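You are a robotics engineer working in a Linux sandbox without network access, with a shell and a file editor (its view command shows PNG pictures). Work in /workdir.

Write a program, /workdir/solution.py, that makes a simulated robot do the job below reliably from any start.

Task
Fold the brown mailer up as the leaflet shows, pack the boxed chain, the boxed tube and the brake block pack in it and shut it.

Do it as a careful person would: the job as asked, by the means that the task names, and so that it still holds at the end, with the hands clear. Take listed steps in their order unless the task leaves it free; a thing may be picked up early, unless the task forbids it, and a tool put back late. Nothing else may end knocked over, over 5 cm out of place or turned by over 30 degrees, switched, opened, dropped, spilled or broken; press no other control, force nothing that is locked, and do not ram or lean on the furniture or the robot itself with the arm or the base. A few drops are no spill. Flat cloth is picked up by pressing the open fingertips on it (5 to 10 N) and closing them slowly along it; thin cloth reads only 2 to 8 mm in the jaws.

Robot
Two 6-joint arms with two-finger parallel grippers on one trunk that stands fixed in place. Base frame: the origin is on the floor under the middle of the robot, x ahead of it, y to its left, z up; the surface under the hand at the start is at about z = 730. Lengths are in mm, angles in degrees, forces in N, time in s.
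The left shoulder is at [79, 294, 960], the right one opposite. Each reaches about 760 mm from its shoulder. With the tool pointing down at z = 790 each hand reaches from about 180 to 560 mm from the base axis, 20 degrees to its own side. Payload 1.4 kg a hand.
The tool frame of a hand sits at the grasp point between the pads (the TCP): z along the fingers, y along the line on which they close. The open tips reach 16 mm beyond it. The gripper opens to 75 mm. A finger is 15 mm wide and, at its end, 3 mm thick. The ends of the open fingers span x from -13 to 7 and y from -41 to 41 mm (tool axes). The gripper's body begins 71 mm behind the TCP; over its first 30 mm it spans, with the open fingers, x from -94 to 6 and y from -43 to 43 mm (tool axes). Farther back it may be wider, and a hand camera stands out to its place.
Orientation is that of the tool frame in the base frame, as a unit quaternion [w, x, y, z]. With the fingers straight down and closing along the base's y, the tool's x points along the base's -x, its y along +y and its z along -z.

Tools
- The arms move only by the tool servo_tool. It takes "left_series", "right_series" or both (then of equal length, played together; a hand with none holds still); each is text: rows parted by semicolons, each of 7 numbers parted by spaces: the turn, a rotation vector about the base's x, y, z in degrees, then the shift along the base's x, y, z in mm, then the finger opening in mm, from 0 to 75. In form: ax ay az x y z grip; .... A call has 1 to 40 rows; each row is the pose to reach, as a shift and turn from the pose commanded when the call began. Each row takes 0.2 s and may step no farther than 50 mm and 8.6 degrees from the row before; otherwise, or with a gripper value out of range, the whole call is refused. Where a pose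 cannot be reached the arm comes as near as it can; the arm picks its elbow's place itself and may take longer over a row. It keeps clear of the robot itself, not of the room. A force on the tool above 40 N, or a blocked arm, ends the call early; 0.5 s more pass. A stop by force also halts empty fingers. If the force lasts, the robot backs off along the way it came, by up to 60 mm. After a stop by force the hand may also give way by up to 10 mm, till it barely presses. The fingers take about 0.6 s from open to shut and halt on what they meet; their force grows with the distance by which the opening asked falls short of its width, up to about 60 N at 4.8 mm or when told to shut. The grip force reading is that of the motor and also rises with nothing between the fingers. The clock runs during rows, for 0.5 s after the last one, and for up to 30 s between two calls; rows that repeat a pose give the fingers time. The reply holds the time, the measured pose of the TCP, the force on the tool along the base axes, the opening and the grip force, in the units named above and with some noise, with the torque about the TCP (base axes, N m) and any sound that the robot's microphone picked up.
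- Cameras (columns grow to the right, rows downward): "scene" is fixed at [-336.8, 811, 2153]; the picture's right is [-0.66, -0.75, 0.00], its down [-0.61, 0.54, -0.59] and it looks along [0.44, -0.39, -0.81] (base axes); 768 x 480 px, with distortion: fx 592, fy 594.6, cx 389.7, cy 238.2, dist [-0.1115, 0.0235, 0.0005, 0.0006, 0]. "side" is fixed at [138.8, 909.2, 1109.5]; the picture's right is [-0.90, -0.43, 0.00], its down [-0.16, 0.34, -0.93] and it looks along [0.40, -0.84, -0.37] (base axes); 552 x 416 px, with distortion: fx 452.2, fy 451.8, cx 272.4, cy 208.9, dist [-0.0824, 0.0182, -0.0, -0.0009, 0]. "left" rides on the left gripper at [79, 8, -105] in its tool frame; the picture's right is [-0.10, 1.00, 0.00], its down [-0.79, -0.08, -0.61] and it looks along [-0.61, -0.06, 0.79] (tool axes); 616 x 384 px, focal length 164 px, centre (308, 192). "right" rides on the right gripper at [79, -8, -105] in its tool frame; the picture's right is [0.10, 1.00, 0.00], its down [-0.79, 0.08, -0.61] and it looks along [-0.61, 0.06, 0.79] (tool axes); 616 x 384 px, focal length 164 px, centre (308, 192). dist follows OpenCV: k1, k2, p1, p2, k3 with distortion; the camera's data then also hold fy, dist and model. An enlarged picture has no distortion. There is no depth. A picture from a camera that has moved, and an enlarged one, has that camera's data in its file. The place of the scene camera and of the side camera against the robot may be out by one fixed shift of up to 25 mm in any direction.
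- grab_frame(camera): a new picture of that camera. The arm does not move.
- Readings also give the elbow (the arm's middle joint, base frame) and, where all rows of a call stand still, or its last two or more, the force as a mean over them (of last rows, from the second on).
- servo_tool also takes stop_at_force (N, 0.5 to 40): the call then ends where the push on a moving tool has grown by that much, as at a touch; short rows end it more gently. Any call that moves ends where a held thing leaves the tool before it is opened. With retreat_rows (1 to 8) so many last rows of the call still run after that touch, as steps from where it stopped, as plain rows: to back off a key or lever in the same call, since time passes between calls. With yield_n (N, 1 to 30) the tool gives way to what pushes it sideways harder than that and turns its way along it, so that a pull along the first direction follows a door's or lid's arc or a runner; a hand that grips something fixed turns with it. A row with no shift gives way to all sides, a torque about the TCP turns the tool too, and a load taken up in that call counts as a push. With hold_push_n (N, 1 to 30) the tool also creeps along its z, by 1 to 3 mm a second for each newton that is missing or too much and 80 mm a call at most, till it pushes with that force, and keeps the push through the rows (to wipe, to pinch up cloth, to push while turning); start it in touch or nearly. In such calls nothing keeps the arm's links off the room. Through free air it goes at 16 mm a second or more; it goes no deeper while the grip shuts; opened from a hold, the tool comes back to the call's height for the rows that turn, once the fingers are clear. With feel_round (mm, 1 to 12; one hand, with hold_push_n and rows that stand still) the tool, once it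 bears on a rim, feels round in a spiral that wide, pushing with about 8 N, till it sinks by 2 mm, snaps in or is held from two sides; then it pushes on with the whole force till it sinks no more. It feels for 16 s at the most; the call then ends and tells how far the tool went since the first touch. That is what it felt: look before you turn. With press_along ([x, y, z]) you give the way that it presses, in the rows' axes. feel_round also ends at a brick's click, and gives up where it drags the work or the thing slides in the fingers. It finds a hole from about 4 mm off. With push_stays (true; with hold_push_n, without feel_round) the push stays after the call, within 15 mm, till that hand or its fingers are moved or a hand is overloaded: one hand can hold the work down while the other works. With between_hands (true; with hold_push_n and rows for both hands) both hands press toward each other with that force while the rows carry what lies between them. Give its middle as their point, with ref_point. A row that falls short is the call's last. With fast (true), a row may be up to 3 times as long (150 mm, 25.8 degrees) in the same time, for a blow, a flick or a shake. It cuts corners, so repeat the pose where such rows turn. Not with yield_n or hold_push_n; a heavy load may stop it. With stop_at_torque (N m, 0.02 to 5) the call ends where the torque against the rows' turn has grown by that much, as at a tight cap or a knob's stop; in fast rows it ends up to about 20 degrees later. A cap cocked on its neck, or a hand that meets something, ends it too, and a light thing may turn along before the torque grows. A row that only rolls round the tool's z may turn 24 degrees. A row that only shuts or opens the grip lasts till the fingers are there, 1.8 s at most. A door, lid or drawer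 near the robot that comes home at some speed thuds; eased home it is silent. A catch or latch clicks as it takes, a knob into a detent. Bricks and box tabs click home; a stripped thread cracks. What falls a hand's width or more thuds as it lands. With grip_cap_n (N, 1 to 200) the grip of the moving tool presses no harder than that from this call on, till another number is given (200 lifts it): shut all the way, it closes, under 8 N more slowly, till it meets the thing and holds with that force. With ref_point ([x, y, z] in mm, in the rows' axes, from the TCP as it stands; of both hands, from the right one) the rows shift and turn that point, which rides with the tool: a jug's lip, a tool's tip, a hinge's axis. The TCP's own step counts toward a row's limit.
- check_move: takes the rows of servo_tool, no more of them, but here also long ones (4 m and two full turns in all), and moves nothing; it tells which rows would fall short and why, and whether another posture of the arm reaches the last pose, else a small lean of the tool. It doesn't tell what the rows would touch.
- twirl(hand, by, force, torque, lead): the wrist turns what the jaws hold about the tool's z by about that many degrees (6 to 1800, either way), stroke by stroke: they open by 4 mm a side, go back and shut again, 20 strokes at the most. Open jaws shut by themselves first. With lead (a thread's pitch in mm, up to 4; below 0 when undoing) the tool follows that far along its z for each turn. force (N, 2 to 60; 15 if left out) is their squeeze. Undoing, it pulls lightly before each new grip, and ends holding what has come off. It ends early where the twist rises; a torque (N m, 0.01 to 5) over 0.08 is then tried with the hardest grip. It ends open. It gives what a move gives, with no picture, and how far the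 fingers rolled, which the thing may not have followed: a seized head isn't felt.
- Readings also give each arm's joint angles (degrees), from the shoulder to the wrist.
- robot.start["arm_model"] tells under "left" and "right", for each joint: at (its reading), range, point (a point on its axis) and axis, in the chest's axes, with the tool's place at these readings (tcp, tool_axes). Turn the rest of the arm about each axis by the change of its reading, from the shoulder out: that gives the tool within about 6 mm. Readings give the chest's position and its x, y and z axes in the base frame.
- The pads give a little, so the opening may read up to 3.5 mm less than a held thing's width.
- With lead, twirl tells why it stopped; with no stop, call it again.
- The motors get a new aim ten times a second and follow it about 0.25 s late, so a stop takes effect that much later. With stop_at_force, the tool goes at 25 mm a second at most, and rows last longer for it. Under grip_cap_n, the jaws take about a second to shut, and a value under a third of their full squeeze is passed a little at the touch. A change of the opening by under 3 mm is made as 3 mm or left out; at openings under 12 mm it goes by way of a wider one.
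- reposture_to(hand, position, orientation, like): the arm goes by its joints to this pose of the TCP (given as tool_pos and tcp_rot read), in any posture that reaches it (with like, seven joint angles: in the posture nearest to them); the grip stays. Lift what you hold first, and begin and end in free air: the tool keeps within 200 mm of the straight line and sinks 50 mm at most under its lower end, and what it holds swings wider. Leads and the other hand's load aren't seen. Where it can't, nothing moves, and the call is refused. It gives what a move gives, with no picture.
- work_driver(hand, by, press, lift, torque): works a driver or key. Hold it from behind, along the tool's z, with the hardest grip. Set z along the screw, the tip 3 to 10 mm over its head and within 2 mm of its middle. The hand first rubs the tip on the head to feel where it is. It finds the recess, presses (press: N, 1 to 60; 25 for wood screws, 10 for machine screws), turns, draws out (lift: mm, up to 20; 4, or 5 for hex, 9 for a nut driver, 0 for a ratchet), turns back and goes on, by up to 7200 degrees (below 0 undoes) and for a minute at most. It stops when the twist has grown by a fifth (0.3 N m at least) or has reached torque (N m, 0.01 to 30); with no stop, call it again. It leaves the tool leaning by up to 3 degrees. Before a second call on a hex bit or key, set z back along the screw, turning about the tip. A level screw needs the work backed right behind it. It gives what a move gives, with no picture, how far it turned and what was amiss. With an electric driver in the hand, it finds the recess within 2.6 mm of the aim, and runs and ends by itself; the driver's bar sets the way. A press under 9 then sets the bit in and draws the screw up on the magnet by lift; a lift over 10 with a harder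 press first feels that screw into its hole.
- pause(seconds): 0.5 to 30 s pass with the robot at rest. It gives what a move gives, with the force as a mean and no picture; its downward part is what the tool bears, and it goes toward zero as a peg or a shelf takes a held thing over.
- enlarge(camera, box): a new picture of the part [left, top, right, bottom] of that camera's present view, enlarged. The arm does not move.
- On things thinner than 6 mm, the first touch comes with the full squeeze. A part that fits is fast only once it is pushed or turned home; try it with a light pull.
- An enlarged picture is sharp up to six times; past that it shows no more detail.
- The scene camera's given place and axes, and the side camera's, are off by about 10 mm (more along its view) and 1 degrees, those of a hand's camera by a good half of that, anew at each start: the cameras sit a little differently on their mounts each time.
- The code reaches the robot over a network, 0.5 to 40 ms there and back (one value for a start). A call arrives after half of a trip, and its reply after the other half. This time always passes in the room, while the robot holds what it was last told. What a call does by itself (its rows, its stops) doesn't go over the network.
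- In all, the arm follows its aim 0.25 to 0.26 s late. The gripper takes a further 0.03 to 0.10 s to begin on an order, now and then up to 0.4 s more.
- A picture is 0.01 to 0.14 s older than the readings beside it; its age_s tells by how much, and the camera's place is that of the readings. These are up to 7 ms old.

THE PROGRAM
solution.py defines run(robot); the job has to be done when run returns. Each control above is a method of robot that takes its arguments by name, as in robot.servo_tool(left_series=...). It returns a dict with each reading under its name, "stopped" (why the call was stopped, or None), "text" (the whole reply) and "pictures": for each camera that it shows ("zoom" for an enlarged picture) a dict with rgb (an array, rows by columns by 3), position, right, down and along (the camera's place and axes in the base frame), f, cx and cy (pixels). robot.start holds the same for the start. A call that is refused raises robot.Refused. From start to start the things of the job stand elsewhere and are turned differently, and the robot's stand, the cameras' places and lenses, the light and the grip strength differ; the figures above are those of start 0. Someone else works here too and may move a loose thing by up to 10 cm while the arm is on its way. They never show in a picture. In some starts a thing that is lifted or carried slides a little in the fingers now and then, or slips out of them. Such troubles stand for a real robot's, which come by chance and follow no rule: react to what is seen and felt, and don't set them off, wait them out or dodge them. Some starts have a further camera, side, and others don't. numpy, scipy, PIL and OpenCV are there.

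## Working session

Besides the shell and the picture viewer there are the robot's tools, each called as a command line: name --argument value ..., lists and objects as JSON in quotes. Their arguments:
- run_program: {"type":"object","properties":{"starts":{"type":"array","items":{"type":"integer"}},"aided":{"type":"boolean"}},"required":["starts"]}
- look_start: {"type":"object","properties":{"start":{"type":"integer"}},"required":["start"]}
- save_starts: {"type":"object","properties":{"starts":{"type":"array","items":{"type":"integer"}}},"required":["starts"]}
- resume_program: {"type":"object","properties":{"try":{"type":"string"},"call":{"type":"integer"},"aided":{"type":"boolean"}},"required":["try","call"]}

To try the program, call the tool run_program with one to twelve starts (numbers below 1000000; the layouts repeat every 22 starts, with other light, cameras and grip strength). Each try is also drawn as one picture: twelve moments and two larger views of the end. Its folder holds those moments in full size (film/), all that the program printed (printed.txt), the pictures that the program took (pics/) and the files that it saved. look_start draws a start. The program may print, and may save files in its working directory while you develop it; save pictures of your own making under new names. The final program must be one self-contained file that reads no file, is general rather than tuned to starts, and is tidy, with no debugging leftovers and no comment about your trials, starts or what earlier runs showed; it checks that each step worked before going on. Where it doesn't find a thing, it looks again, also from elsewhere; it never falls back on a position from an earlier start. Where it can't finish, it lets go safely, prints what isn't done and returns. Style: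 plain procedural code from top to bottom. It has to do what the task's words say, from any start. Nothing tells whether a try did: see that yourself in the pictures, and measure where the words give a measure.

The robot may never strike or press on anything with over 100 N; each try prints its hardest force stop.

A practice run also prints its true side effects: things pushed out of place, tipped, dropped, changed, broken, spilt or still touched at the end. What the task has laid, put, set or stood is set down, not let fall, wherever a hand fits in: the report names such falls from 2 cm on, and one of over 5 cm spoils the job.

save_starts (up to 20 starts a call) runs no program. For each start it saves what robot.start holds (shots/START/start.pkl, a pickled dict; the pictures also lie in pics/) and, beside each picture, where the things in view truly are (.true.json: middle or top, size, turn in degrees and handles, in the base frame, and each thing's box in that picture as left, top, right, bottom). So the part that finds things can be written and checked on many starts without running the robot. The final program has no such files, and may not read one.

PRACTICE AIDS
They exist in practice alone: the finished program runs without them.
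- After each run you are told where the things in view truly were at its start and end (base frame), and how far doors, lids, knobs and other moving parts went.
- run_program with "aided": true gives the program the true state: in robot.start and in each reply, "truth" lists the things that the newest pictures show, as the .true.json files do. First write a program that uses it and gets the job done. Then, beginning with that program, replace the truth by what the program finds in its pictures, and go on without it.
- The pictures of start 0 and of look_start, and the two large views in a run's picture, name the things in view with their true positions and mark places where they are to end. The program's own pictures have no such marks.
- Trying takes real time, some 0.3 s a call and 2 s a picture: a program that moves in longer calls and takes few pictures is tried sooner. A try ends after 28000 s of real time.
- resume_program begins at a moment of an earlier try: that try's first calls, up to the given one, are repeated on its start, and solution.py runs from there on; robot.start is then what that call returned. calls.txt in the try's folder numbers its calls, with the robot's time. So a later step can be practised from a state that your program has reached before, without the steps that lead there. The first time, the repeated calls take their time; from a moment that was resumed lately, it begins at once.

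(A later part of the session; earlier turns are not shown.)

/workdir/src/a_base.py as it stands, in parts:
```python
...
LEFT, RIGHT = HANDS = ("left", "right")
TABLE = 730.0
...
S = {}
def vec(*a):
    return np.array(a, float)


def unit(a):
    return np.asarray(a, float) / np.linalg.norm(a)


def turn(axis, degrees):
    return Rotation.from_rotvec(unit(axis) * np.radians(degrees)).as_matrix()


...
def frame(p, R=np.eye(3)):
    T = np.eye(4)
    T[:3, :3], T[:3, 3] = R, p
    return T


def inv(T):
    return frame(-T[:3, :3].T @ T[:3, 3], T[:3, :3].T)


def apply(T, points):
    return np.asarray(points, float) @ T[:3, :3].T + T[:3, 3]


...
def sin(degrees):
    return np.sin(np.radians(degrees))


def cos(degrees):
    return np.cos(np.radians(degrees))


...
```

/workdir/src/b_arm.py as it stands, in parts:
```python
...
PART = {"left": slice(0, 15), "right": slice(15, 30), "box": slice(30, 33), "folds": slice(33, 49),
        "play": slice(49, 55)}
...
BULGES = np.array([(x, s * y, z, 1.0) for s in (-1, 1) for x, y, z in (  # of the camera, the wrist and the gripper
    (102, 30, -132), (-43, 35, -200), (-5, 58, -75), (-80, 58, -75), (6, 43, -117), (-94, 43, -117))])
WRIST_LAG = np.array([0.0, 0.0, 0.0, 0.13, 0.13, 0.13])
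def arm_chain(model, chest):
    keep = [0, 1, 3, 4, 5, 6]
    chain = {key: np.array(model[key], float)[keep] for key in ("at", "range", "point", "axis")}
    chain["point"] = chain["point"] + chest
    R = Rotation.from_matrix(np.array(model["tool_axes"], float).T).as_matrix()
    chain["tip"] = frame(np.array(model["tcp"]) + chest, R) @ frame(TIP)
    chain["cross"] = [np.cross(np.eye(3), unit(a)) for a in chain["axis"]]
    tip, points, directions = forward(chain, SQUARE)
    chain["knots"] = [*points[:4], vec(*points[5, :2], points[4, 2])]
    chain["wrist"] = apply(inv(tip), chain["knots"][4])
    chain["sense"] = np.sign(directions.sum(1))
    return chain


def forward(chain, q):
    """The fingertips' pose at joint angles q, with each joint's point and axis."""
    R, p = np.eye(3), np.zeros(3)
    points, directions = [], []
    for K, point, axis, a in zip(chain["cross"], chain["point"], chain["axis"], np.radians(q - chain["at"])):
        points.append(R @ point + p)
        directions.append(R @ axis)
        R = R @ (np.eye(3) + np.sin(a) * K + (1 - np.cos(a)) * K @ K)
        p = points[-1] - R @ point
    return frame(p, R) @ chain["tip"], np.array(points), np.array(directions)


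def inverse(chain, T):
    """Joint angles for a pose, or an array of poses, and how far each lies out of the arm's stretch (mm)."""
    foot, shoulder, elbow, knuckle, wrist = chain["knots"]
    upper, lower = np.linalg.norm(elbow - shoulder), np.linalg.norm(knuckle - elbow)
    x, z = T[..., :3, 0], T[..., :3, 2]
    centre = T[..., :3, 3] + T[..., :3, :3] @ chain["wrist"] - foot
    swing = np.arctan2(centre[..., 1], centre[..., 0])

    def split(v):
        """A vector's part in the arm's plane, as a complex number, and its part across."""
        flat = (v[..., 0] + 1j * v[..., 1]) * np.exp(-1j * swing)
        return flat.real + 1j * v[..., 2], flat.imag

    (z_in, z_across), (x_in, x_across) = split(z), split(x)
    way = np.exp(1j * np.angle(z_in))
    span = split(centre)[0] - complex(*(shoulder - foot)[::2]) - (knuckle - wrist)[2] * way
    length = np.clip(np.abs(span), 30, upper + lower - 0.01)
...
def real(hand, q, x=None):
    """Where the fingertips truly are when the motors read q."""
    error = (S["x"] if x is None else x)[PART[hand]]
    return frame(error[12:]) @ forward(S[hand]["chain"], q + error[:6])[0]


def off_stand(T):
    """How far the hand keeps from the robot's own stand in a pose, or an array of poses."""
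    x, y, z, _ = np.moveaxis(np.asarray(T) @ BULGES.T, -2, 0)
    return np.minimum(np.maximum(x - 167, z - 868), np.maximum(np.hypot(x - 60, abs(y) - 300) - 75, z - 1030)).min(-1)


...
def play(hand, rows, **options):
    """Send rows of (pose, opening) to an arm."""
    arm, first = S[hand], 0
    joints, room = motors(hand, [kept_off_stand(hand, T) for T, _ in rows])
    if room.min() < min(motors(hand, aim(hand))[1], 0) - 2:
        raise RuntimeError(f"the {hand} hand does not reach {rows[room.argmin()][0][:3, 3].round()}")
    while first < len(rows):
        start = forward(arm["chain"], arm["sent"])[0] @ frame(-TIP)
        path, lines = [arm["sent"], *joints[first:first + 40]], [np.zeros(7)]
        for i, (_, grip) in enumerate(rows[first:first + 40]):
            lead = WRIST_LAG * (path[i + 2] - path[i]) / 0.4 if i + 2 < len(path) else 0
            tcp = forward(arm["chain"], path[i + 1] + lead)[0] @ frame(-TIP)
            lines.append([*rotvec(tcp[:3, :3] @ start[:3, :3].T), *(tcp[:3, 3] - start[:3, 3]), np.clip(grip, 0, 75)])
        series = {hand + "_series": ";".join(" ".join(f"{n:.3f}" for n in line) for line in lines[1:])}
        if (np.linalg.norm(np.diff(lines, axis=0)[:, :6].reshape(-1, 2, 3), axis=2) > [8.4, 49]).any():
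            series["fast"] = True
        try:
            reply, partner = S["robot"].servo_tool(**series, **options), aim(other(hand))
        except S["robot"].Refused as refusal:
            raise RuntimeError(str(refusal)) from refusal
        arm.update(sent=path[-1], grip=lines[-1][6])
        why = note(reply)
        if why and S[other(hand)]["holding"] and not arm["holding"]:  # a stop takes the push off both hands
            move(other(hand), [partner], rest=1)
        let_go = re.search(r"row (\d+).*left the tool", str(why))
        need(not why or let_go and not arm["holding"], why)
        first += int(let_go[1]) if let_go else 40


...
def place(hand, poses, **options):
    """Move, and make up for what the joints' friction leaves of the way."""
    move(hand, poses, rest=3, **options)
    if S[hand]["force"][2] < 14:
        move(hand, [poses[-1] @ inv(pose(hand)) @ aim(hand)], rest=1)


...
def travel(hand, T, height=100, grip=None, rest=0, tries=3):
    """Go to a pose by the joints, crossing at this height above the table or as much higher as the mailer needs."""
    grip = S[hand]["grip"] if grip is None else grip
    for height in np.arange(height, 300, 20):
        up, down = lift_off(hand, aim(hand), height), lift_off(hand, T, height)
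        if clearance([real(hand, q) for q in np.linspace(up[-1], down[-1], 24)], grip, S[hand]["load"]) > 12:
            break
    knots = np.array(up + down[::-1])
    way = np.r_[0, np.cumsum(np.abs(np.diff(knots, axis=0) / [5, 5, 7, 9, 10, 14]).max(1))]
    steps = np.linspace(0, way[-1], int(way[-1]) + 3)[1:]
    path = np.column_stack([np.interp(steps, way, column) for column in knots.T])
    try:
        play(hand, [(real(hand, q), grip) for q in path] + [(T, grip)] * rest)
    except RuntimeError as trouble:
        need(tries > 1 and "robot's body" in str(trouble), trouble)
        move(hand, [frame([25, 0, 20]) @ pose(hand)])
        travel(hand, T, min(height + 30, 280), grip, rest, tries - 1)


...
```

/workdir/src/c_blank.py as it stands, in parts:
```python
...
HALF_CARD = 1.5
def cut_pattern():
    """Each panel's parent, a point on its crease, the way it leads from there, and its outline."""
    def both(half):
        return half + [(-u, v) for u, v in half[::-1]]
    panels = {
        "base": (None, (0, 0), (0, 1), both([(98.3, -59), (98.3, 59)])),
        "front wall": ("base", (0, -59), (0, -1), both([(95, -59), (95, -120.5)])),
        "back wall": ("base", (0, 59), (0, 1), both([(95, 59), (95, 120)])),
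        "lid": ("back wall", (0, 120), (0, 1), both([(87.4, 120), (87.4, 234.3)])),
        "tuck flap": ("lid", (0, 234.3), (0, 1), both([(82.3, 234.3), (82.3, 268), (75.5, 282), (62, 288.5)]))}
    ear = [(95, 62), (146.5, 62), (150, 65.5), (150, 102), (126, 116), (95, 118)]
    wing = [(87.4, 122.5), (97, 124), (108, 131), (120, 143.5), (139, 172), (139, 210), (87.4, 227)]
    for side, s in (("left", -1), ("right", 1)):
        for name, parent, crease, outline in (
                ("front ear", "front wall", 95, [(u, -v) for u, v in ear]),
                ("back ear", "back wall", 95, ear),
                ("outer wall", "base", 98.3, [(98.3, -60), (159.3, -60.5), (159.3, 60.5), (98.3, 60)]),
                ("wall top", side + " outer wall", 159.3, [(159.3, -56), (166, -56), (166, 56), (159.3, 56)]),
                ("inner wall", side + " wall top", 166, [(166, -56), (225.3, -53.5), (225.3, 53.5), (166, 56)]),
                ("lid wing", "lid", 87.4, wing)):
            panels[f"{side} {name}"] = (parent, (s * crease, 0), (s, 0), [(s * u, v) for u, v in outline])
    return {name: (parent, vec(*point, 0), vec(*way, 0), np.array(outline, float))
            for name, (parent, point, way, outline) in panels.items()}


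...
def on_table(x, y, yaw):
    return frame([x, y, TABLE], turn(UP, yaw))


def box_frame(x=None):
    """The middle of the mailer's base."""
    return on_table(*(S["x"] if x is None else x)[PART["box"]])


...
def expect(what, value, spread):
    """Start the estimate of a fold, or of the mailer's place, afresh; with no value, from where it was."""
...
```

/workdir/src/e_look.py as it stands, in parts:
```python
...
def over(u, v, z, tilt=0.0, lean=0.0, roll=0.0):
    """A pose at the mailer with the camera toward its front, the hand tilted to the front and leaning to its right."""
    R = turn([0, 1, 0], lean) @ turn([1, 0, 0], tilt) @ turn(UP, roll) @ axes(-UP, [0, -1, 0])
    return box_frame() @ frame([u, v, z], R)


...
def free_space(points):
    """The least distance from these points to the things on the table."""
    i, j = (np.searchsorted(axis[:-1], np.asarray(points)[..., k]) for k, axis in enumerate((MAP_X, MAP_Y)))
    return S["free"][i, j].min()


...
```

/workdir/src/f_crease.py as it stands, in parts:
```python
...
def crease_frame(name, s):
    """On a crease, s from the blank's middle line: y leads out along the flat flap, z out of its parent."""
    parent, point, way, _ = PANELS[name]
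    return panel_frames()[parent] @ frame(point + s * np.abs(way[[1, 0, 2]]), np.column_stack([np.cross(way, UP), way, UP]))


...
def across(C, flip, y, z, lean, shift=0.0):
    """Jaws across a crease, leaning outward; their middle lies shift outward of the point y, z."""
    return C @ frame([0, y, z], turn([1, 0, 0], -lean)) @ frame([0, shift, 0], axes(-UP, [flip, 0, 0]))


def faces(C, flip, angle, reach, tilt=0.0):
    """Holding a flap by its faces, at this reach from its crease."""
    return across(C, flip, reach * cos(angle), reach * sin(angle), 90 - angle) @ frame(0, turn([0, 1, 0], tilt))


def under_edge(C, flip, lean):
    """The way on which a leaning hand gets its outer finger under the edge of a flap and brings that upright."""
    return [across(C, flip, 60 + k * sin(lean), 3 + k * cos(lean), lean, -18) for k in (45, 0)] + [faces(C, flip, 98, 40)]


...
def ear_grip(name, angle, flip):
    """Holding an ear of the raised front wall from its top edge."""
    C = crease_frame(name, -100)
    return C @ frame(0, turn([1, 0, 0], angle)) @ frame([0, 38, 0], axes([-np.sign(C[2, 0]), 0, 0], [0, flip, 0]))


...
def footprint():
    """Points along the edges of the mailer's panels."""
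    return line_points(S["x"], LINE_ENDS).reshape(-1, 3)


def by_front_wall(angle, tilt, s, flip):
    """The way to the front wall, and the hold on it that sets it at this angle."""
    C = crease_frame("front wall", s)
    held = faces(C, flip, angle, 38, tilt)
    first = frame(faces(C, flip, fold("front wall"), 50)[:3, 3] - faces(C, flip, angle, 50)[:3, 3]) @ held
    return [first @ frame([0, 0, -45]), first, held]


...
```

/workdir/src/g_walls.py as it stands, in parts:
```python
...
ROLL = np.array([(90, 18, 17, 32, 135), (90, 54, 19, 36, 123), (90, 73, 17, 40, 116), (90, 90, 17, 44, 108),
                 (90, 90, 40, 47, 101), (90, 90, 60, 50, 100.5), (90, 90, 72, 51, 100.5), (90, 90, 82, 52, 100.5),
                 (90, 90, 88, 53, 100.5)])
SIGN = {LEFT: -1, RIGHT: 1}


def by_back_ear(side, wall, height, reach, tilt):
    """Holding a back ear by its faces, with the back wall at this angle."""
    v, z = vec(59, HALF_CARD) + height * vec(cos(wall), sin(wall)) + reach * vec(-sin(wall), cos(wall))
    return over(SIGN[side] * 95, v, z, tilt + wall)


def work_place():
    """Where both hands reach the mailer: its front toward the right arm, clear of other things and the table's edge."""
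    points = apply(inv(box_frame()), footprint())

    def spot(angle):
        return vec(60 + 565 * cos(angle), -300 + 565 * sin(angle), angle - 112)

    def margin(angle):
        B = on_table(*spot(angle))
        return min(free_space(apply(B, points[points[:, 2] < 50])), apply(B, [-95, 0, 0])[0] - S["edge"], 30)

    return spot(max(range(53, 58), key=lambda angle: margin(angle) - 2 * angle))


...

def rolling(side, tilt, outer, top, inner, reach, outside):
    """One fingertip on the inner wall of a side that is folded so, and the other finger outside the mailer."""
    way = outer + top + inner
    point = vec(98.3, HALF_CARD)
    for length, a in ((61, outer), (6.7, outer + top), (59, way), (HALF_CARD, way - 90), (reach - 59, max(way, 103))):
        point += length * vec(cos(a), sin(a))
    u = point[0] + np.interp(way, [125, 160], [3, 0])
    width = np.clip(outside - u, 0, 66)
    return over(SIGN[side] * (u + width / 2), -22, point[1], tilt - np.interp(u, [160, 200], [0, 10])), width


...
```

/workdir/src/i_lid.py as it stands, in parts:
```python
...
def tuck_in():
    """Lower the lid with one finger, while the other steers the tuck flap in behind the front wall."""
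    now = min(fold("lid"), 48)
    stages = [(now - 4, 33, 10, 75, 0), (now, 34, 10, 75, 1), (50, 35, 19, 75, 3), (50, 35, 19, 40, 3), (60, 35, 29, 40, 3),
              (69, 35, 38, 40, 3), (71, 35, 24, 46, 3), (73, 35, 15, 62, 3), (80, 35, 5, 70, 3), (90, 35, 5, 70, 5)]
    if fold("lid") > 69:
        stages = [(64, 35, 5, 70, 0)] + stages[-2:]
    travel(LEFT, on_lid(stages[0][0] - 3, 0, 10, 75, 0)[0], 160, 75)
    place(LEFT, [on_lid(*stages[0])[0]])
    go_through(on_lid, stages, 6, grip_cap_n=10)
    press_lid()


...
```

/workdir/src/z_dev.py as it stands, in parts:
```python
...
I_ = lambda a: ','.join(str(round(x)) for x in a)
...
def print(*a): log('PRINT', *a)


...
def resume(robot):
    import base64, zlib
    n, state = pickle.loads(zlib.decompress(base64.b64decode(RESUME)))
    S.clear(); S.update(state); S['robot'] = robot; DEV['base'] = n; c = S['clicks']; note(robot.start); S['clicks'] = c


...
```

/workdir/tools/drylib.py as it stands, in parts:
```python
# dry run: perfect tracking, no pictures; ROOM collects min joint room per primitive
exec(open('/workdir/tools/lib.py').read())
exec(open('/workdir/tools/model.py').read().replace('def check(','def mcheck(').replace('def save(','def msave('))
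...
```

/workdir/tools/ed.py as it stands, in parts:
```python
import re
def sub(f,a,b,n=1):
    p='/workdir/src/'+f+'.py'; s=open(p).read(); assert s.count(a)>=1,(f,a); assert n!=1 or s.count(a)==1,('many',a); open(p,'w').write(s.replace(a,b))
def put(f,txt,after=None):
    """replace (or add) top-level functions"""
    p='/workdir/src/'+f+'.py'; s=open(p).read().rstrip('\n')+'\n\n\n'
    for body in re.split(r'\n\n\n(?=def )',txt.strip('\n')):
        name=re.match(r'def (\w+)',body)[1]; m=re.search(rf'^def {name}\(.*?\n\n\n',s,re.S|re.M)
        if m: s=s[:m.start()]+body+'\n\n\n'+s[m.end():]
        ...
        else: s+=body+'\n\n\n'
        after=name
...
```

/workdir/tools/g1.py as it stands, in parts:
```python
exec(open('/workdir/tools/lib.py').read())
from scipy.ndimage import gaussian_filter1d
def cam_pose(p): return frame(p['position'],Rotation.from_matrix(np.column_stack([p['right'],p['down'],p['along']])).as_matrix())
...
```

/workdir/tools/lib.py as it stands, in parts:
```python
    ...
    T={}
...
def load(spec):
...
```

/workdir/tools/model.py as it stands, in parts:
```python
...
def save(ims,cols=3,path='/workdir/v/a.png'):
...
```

```bash
cd /workdir && cat > /tmp/e.py <<'EOF'
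exec(open('/workdir/tools/ed.py').read())
put('b_arm','''
def forward(chain, q):
    """The fingertips' pose at joint angles q, or an array of them, with each joint's point and axis."""
    T, points, directions = np.eye(4), [], []
    angles = np.moveaxis(np.radians(q - chain["at"]), -1, 0)[..., None, None]
    for K, point, axis, a in zip(chain["twist"], chain["point"], chain["axis"], angles):
        T = T @ (np.eye(4) + np.sin(a) * K + (1 - np.cos(a)) * (K @ K))
        points.append(T[..., :3, :3] @ point + T[..., :3, 3])
        directions.append(T[..., :3, :3] @ axis)
    return T @ chain["tip"], np.array(points), np.array(directions)


def motors(hand, T):
    """Motor angles for true poses, and the room left to the joints' ends and the stand (below 0: out of reach)."""
    chain, error = S[hand]["chain"], S["x"][PART[hand]]
    q, short = inverse(chain, frame(-error[12:]) @ np.asarray(T))
    q = q - error[:6]
    low, high = chain["range"].T.copy()
    low[2], high[2] = 32, 162
    gap = np.minimum(off_stand(forward(chain, q)[0]), off_stand(T) + 12)
    return q, np.minimum(np.minimum(q - low, high - q).min(-1) - short, gap)


def kept_off_stand(hand, T):
    """A pose shifted away from the stand if it is too near, truly or by the motors' readings."""
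    gap = min(off_stand(forward(S[hand]["chain"], motors(hand, T)[0])[0]), off_stand(T) + 12)
    return frame(np.clip(4 - gap, 0, 30) * vec(1, 0, 1)) @ T
''')
sub('b_arm','''    chain["cross"] = [np.cross(np.eye(3), unit(a)) for a in chain["axis"]]
''','''    chain["twist"] = [frame(p) @ np.pad(np.cross(np.eye(3), unit(a)), (0, 1)) @ frame(-p)
                      for p, a in zip(chain["point"], chain["axis"])]
''')
sub('b_arm','(102, 30, -132), (-43, 35, -200), (-5, 58, -75), (-80, 58, -75), (6, 43, -117), (-94, 43, -117))])','(105, 30, -133), (-43, 35, -200), (-3, 64, -70), (-82, 64, -70), (6, 43, -117), (-94, 43, -117))])')
sub('b_arm','motors(hand, [kept_off_stand(hand, T) for T, _ in rows])','motors(hand, [T for T, _ in rows])')
sub('b_arm','play(hand, [(real(hand, q), grip) for q in path] + [(T, grip)] * rest)','play(hand, [(kept_off_stand(hand, real(hand, q)), grip) for q in path[:-1]] + [(T, grip)] * (1 + rest))')
EOF
python3 /tmp/e.py; cat > tools/w1.py <<'EOF'
# feasible homes for the creasing steps
exec(open('/workdir/tools/lib.py').read())
runs=[d.split('/')[-1].replace('0','',1).replace('_start','_') for d in sorted(glob.glob('/workdir/runs/09[0]_*')+glob.glob('/workdir/runs/089_*'))]
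def best(choices,poses): return max(motors(L,poses(c))[1].min() for c in choices)
def rooms():
    o={}
    S['x'][33:49]=0; expect('front wall',77,1)
    for side in HANDS:
        n=side+' front ear'; o['ear'+side[0]]=best((1,-1),lambda f:[ear_grip(n,0,f)@frame([0,0,-35])]+[ear_grip(n,a,f) for a in np.linspace(0,155,12)])
        s=SIGN[side]; pivot = box_frame() @ frame([s * 98.3, 0, HALF_CARD])
        def poses(flip):
            *approach, held = by_front_wall(88, -20 * s * flip, 0, flip)
            return approach + [pivot @ frame(0, turn([0, s, 0], a)) @ inv(pivot) @ held for a in np.linspace(0, 65, 12)]
        o['tip'+side[0]]=best((1,-1),poses)
        C=crease_frame(side+' back ear',84)
        o['be'+side[0]]=best((1,-1),lambda f:under_edge(C,f,25)+[faces(C,f,117,40),across(C,f,-48,1,-22,37.5)])
    o['fw']=best([(crease_frame('front wall',s),f) for s in (45,-45) for f in (1,-1)],lambda c:under_edge(*c,10)+[faces(*c,a,40) for a in (110,120,134)])
    return o
for x in (330,345,360,375,390):
  for y,yaw in ((300,-90),(300,-100),(300,-80),(275,-90),(325,-90)):
    O=[]
    for r in runs:
        load(r+':survey'); expect('box',[x,y,yaw],1); o=rooms(); o['free']=free_space(footprint()); O.append(o)
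    print(x,y,yaw,*[f"{k}:{min(o[k] for o in O):.0f}/{np.median([o[k] for o in O]):.0f}" for k in O[0]])
EOF
python3 tools/w1.py
```

```text
Traceback (most recent call last):
  File "/workdir/tools/w1.py", line 23, in <module>
    load(r+':survey'); expect('box',[x,y,yaw],1); o=rooms(); o['free']=free_space(footprint()); O.append(o)
                                                    ~~~~~^^
  File "/workdir/tools/w1.py", line 9, in rooms
    n=side+' front ear'; o['ear'+side[0]]=best((1,-1),lambda f:[ear_grip(n,0,f)@frame([0,0,-35])]+[ear_grip(n,a,f) for a in np.linspace(0,155,12)])
                                          ~~~~^^^^^^^^^^^^^^^^^^^^^^^^^^^^^^^^^^^^^^^^^^^^^^^^^^^^^^^^^^^^^^^^^^^^^^^^^^^^^^^^^^^^^^^^^^^^^^^^^^^^^
  File "/workdir/tools/w1.py", line 4, in best
    def best(choices,poses): return max(motors(L,poses(c))[1].min() for c in choices)
                                    ~~~^^^^^^^^^^^^^^^^^^^^^^^^^^^^^^^^^^^^^^^^^^^^^^
  File "/workdir/tools/w1.py", line 4, in <genexpr>
    def best(choices,poses): return max(motors(L,poses(c))[1].min() for c in choices)
                                        ~~~~~~^^^^^^^^^^^^
  File "/workdir/src/b_arm.py", line 84, in motors
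    gap = np.minimum(off_stand(forward(chain, q)[0]), off_stand(T) + 12)
                               ~~~~~~~^^^^^^^^^^
  File "/workdir/src/b_arm.py", line 32, in forward
    for K, point, axis, a in zip(chain["twist"], chain["point"], chain["axis"], angles):
                                 ~~~~~^^^^^^^^^
KeyError: 'twist'
```

```bash
cd /workdir && cat >> tools/lib.py <<'EOF'
_load=load
def load(spec):
    d=_load(spec); upgrade(); return d
EOF
cat >> src/z_dev.py <<'EOF'


def upgrade():
    for h in HANDS:
        c = S[h]['chain']; c["twist"] = [frame(p) @ np.pad(np.cross(np.eye(3), unit(a)), (0, 1)) @ frame(-p) for p, a in zip(c["point"], c["axis"])]
EOF
sed -i "s/S.clear(); S.update(state); S\['robot'\] = robot;/S.clear(); S.update(state); upgrade(); S['robot'] = robot;/" src/z_dev.py; python3 tools/w1.py
```

```text
330 300 -90 earl:-8/7 tipl:10/11 bel:13/19 earr:1/7 tipr:11/11 ber:13/18 fw:-27/-17 free:22/125
330 300 -100 earl:9/9 tipl:6/9 bel:4/10 earr:-26/-17 tipr:-3/3 ber:21/26 fw:-21/-7 free:32/120
330 300 -80 earl:-33/-16 tipl:-7/1 bel:21/26 earr:8/9 tipr:7/9 ber:5/10 fw:-19/-9 free:20/120
330 275 -90 earl:-8/7 tipl:5/8 bel:17/23 earr:2/7 tipr:10/10 ber:9/14 fw:-28/-17 free:31/125
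330 325 -90 earl:-9/8 tipl:9/10 bel:8/14 earr:1/7 tipr:7/10 ber:17/22 fw:-28/-17 free:14/129
345 300 -90 earl:6/11 tipl:13/14 bel:10/16 earr:10/11 tipr:14/14 ber:10/15 fw:-17/-2 free:10/110
345 300 -100 earl:12/13 tipl:5/11 bel:-1/5 earr:-11/-8 tipr:2/4 ber:19/24 fw:-7/6 free:18/110
345 300 -80 earl:-19/-7 tipl:-0/3 bel:19/25 earr:12/13 tipr:6/10 ber:-0/5 fw:-4/6 free:5/105
345 275 -90 earl:7/11 tipl:7/10 bel:14/20 earr:11/12 tipr:10/13 ber:5/10 fw:-15/-2 free:16/110
345 325 -90 earl:6/12 tipl:9/13 bel:5/10 earr:10/11 tipr:8/11 ber:15/20 fw:-19/-2 free:0/115
360 300 -90 earl:14/14 tipl:13/16 bel:6/12 earr:14/14 tipr:13/17 ber:7/12 fw:-2/4 free:0/95
360 300 -100 earl:15/16 tipl:4/9 bel:-18/-7 earr:-4/5 tipr:2/5 ber:17/22 fw:-3/3 free:5/95
360 300 -80 earl:-12/6 tipl:1/4 bel:17/22 earr:15/16 tipr:4/9 ber:-13/-7 fw:-3/3 free:0/90
360 275 -90 earl:13/14 tipl:8/11 bel:11/17 earr:14/15 tipr:9/13 ber:0/6 fw:-2/3 free:5/95
360 325 -90 earl:15/15 tipl:9/14 bel:-0/6 earr:13/14 tipr:10/12 ber:12/17 fw:-4/3 free:0/100
375 300 -90 earl:17/18 tipl:12/16 bel:1/8 earr:17/18 tipr:13/17 ber:2/7 fw:-3/2 free:0/82
375 300 -100 earl:19/19 tipl:3/8 bel:-31/-29 earr:11/16 tipr:3/6 ber:15/20 fw:-3/3 free:0/80
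375 300 -80 earl:2/16 tipl:1/4 bel:14/20 earr:18/19 tipr:3/8 ber:-31/-29 fw:-3/3 free:0/75
375 275 -90 earl:17/18 tipl:9/12 bel:7/13 earr:18/19 tipr:8/13 ber:-15/-7 fw:-3/2 free:0/80
375 325 -90 earl:18/19 tipl:8/13 bel:-18/-8 earr:17/18 tipr:11/13 ber:8/13 fw:-3/2 free:0/85
390 300 -90 earl:21/21 tipl:11/16 bel:-18/-7 earr:20/21 tipr:12/16 ber:-13/-7 fw:-7/-2 free:0/68
390 300 -100 earl:22/23 tipl:1/7 bel:-45/-42 earr:18/19 tipr:4/7 ber:11/16 fw:-6/-1 free:0/65
390 300 -80 earl:16/19 tipl:2/5 bel:11/17 earr:22/23 tipr:2/6 ber:-44/-42 fw:-6/-0 free:0/66
390 275 -90 earl:20/21 tipl:10/13 bel:2/8 earr:21/22 tipr:7/12 ber:-31/-28 fw:-7/-2 free:0/65
390 325 -90 earl:22/22 tipl:7/12 bel:-31/-28 earr:20/21 tipr:11/14 ber:3/8 fw:-7/-2 free:0/70
```

```bash
cd /workdir && cat > /tmp/e.py <<'EOF'
exec(open('/workdir/tools/ed.py').read())
sub('g_walls','''    return over(SIGN[side] * (u + width / 2), -22, point[1], tilt - np.interp(u, [160, 200], [0, 10])), width''',
'''    far = np.interp(u, [150, 200], [0, 1])
    return over(SIGN[side] * (u + width / 2), -22, point[1], tilt - 10 * far, 0, 30 * far * (side == LEFT)), width''')
EOF
python3 /tmp/e.py; cat > tools/w2.py <<'EOF'
# feasible work places
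exec(open('/workdir/tools/lib.py').read())
runs=[d.split('/')[-2].replace('0','',1).replace('_start','_') for d in sorted(glob.glob('/workdir/runs/09[0]_*/mark_crease_sides.pkl')+glob.glob('/workdir/runs/089_*/mark_crease_sides.pkl'))]
def rolls(side,tilt):
    flat=[28,1,1,40,125]
    P=[rolling(side,tilt,*s)[0] for s in [*np.linspace(flat,ROLL[0],9),*ROLL]]
    return P+[frame(12*SIGN[side]*box_frame()[:3,0])@P[0]]
def rooms():
    m=lambda h,P: motors(h,P)[1].min()
    return dict(ear=m(L,[by_back_ear(L,0,46,64,-8)]),up=m(L,[by_back_ear(L,a,38,35,-8) for a in (40,55,65)]),clamp=m(L,[over(-93,5,z,44) for z in (8,22,45)]),
      Lroll=m(L,rolls(L,22)),Rear=m(R,[by_back_ear(R,a,34,43,-34)@frame([0,0,b]) for a in (65,87) for b in (0,-60)]),Rroll=m(R,rolls(R,28)),pack=m(R,[over(u,0,z,28) for u in (-57,57) for z in (10,85)]))
for x,y,yaw in [(400,151,-59),(384,163,-57),(368,174,-55)]+[(x,y,yaw) for x in (395,410,425) for y in (150,175) for yaw in (-56,-62,-68)]:
    O=[]
    for r in runs:
        load(r+':crease_sides'); expect('box',[x,y,yaw],1); o=rooms(); P=footprint(); o['free']=free_space(P[P[:,2]<TABLE+50]); O.append(o)
    print(x,y,yaw,*[f"{k}:{min(o[k] for o in O):.0f}/{np.median([o[k] for o in O]):.0f}" for k in O[0]], I_(sorted(o['free'] for o in O)[:6]))
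EOF
python3 tools/w2.py
```

```text
400 151 -59 ear:22/27 up:8/9 clamp:11/12 Lroll:6/9 Rear:34/34 Rroll:38/39 pack:1/3 free:0/50 0,0,7,7,32,33
384 163 -57 ear:25/31 up:4/5 clamp:4/8 Lroll:-4/5 Rear:33/34 Rroll:38/39 pack:1/3 free:5/70 5,15,16,25,53,54
368 174 -55 ear:29/34 up:1/2 clamp:-12/4 Lroll:-27/-11 Rear:33/34 Rroll:38/38 pack:1/3 free:20/90 20,25,27,42,75,76
395 150 -56 ear:24/30 up:9/10 clamp:12/13 Lroll:3/6 Rear:33/34 Rroll:35/36 pack:10/11 free:0/60 0,5,7,10,40,42
395 150 -62 ear:21/26 up:6/7 clamp:9/10 Lroll:7/10 Rear:37/38 Rroll:45/45 pack:-1/2 free:0/55 0,5,7,11,29,32
395 150 -68 ear:17/22 up:5/6 clamp:8/9 Lroll:11/16 Rear:41/41 Rroll:52/53 pack:-21/-19 free:0/45 0,0,7,14,14,15
395 175 -56 ear:24/29 up:5/6 clamp:8/9 Lroll:3/7 Rear:24/25 Rroll:28/29 pack:-24/-22 free:0/60 0,0,0,27,45,47
395 175 -62 ear:20/26 up:3/4 clamp:6/7 Lroll:7/11 Rear:28/29 Rroll:39/39 pack:-33/-32 free:0/55 0,0,5,28,38,40
395 175 -68 ear:17/22 up:3/4 clamp:5/6 Lroll:11/18 Rear:32/33 Rroll:45/46 pack:-43/-41 free:0/45 0,0,5,22,25,26
410 150 -56 ear:22/27 up:11/13 clamp:15/16 Lroll:7/9 Rear:28/29 Rroll:28/29 pack:2/4 free:0/45 0,0,0,0,26,27
410 150 -62 ear:18/23 up:9/10 clamp:12/13 Lroll:13/14 Rear:32/33 Rroll:39/40 pack:-18/-12 free:0/40 0,0,0,0,18,20
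410 150 -68 ear:13/19 up:8/9 clamp:11/12 Lroll:19/20 Rear:36/37 Rroll:48/48 pack:-28/-26 free:0/30 0,0,0,0,0,0
410 175 -56 ear:21/26 up:8/9 clamp:11/12 Lroll:7/10 Rear:17/18 Rroll:20/22 pack:-31/-29 free:0/45 0,0,0,21,30,32
410 175 -62 ear:17/22 up:6/7 clamp:9/10 Lroll:13/16 Rear:22/23 Rroll:33/33 pack:-40/-38 free:0/40 0,0,0,21,25,25
410 175 -68 ear:13/18 up:6/7 clamp:8/9 Lroll:19/22 Rear:27/28 Rroll:41/42 pack:-50/-48 free:0/30 0,0,0,10,11,20
425 150 -56 ear:19/24 up:14/15 clamp:17/19 Lroll:11/12 Rear:21/22 Rroll:20/22 pack:-12/-7 free:0/30 0,0,0,0,11,14
425 150 -62 ear:14/19 up:12/13 clamp:15/16 Lroll:17/18 Rear:26/27 Rroll:33/34 pack:-26/-24 free:0/25 0,0,0,0,5,5
425 150 -68 ear:9/14 up:11/12 clamp:14/15 Lroll:23/23 Rear:31/32 Rroll:43/43 pack:-35/-33 free:0/15 0,0,0,0,0,0
425 175 -56 ear:18/23 up:11/12 clamp:14/15 Lroll:13/14 Rear:8/10 Rroll:11/13 pack:-38/-36 free:0/30 0,0,0,11,15,18
425 175 -62 ear:13/19 up:10/11 clamp:12/13 Lroll:18/19 Rear:15/16 Rroll:26/27 pack:-47/-45 free:0/25 0,0,0,10,10,10
425 175 -68 ear:8/14 up:9/10 clamp:12/13 Lroll:25/25 Rear:20/22 Rroll:36/37 pack:-56/-55 free:0/15 0,0,0,0,0,5
```

```bash
cd /workdir && cat > /tmp/q.py <<'EOF'
exec(open('/workdir/tools/lib.py').read())
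ims=[]
for r in ('90_39','90_40','90_41','90_28'):
    load(r+':crease_sides'); expect('box',[400,151,-59],1)
    im=np.clip(S['free']*4+40*(S['free']>0),0,200).astype(np.uint8); im=cv2.cvtColor(cv2.resize(im,None,fx=2.5,fy=2.5,interpolation=0),cv2.COLOR_GRAY2RGB)
    for p in footprint(): cv2.circle(im,(int((p[1]+150)/2),int((p[0]-150)/2)),1,(255,0,0) if p[2]<TABLE+50 else (255,255,0),-1)
    im[int((S['edge']-150)/2)]=(0,255,0); ims.append(im[::-1,300::-1])
Image.fromarray(np.hstack(ims)).save('/workdir/v/a.png')
EOF
python3 /tmp/q.py
```

```text
(no output)
```

View /workdir/v/a.png

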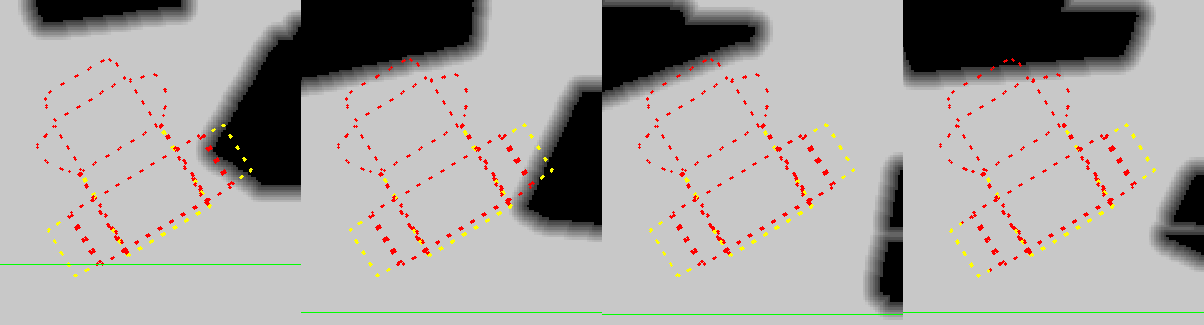

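```bash
cd /workdir && cat > /tmp/e.py <<'EOF'
exec(open('/workdir/tools/ed.py').read())
sub('a_base','import gaussian_filter1d','import gaussian_filter1d, minimum_filter')
put('f_crease','''
def ease(place, poses):
    """With the mailer at a place, the least room for the hands in their poses at it, and for itself on the table."""
    shift, points = on_table(*place) @ inv(box_frame()), footprint()
    rooms = [motors(hand, shift @ np.array(poses[hand]))[1].min() for hand in poses]
    return min(*rooms, free_space(apply(shift, points[points[:, 2] < TABLE + 48])), place[0] - S["edge"] - 35)


def best_place(near, poses):
    """The place round about here that leaves the most room, also if the mailer ends up a little off it."""
    steps = np.arange(-4, 5)
    places = near + np.array(list(product(steps, steps, steps))) * [8, 10, 3]
    room = np.reshape([ease(place, poses) for place in places], (9, 9, 9))
    return places[np.argmax(minimum_filter(room, 3, mode="constant", cval=-99) + 2 * room)]
''','lies_at')
put('g_walls','''
def joining_poses():
    """The poses that are hardest to reach while the walls are put together."""
    def roll(side):
        return [rolling(side, *stage)[0] for stage in ((10, 0, 0, 40, 125), (50, 6, 6, 37, 128), (70, 12, 12, 35, 131), ROLL[-1])]

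    return {LEFT: [by_back_ear(LEFT, 0, 46, 64, -8), by_back_ear(LEFT, 62, 38, 35, -8), over(-93, 5, 8, 44), *roll(LEFT)],
            RIGHT: [by_back_ear(RIGHT, 65, 34, 43, -34), *roll(RIGHT)]}
''','work_place')
sub('g_walls','def rolling(side, tilt, outer','def rolling(side, outer')
sub('g_walls','point[1], tilt - 10 * far','point[1], TILT[side] - 10 * far')
sub('g_walls','SIGN = {LEFT: -1, RIGHT: 1}','SIGN = {LEFT: -1, RIGHT: 1}\nTILT = {LEFT: 22, RIGHT: 28}')
sub('g_walls','(10, 0, 0, 40, 125), (50','(10, 0, 0, 78, 125), (50')
EOF
python3 /tmp/e.py; cat > tools/w2.py <<'EOF'
exec(open('/workdir/tools/lib.py').read())
runs=[d.split('/')[-2].replace('0','',1).replace('_start','_') for d in sorted(glob.glob('/workdir/runs/09[0]_*/mark_crease_sides.pkl')+glob.glob('/workdir/runs/08[89]_*/mark_crease_sides.pkl'))]
for r in runs:
    load(r+':crease_sides'); t=time.time(); P=joining_poses(); p=best_place(vec(405,155,-59),P); sh=on_table(*p)@inv(box_frame()); F=footprint()
    print(r,p,f"{ease(p,P):.0f}",I_(motors(L,sh@np.array(P[L]))[1]),I_(motors(R,sh@np.array(P[R]))[1]),f"free {free_space(apply(sh,F[F[:,2]<TABLE+48])):.0f} edge {S['edge']} {time.time()-t:.1f}s")
EOF
python3 tools/w2.py
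```

```text
88_1 [413. 125. -65.] 17 18,17,18,17,23,30,29 43,51,54,58,60 free 61 edge 315.0 0.9s
88_11 [421. 135. -62.] 16 18,16,17,16,22,29,28 36,42,46,52,55 free 38 edge 235.0 0.9s
88_2 [389. 145. -62.] 9 26,9,10,10,16,22,16 42,50,53,57,59 free 15 edge 175.0 0.9s
89_1 [413. 125. -65.] 16 18,16,17,17,23,29,28 41,50,52,56,59 free 77 edge 315.0 0.9s
89_22 [429. 135. -62.] 18 19,19,20,18,24,31,31 32,38,43,49,53 free 27 edge 225.0 0.9s
89_26 [429. 135. -62.] 18 18,18,19,18,24,31,30 31,37,42,48,51 free 31 edge 220.0 0.9s
89_27 [421. 135. -62.] 16 17,17,18,16,22,29,29 36,42,46,52,55 free 70 edge 290.0 0.9s
89_29 [429. 125. -65.] 18 18,18,19,20,25,31,30 36,44,47,52,55 free 25 edge 220.0 0.9s
89_30 [413. 155. -59.] 12 25,12,13,12,18,25,24 29,35,40,47,50 free 22 edge 170.0 0.9s
89_34 [429. 135. -59.] 16 16,19,21,16,23,31,31 30,33,39,47,51 free 69 edge 245.0 0.9s
89_36 [421. 125. -65.] 17 20,17,18,18,24,30,29 39,47,50,55,57 free 25 edge 220.0 0.9s
90_1 [413. 125. -65.] 17 18,17,18,17,23,29,29 43,51,54,58,60 free 77 edge 315.0 0.9s
90_25 [429. 135. -62.] 18 20,18,19,18,24,31,30 32,38,43,49,52 free 53 edge 265.0 0.9s
90_28 [381. 125. -65.] 5 27,10,11,9,16,23,12 51,60,60,65,63 free 5 edge 175.0 0.9s
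90_30 [413. 165. -59.] 11 25,11,12,12,18,24,23 25,32,37,44,47 free 26 edge 170.0 0.9s
90_31 [413. 125. -65.] 16 20,16,17,17,22,29,28 42,50,53,57,59 free 20 edge 225.0 0.9s
90_36 [421. 125. -65.] 17 20,17,18,18,24,30,29 39,47,50,55,57 free 25 edge 220.0 0.9s
90_39 [421. 175. -62.] 13 20,13,13,19,23,28,26 20,33,36,41,44 free 18 edge 270.0 0.9s
90_40 [389. 155. -59.] 8 28,8,10,8,14,21,19 36,43,47,52,55 free 10 edge 175.0 0.9s
90_41 [397. 125. -65.] 12 27,12,13,12,19,25,23 46,55,56,61,63 free 20 edge 170.0 0.9s
```

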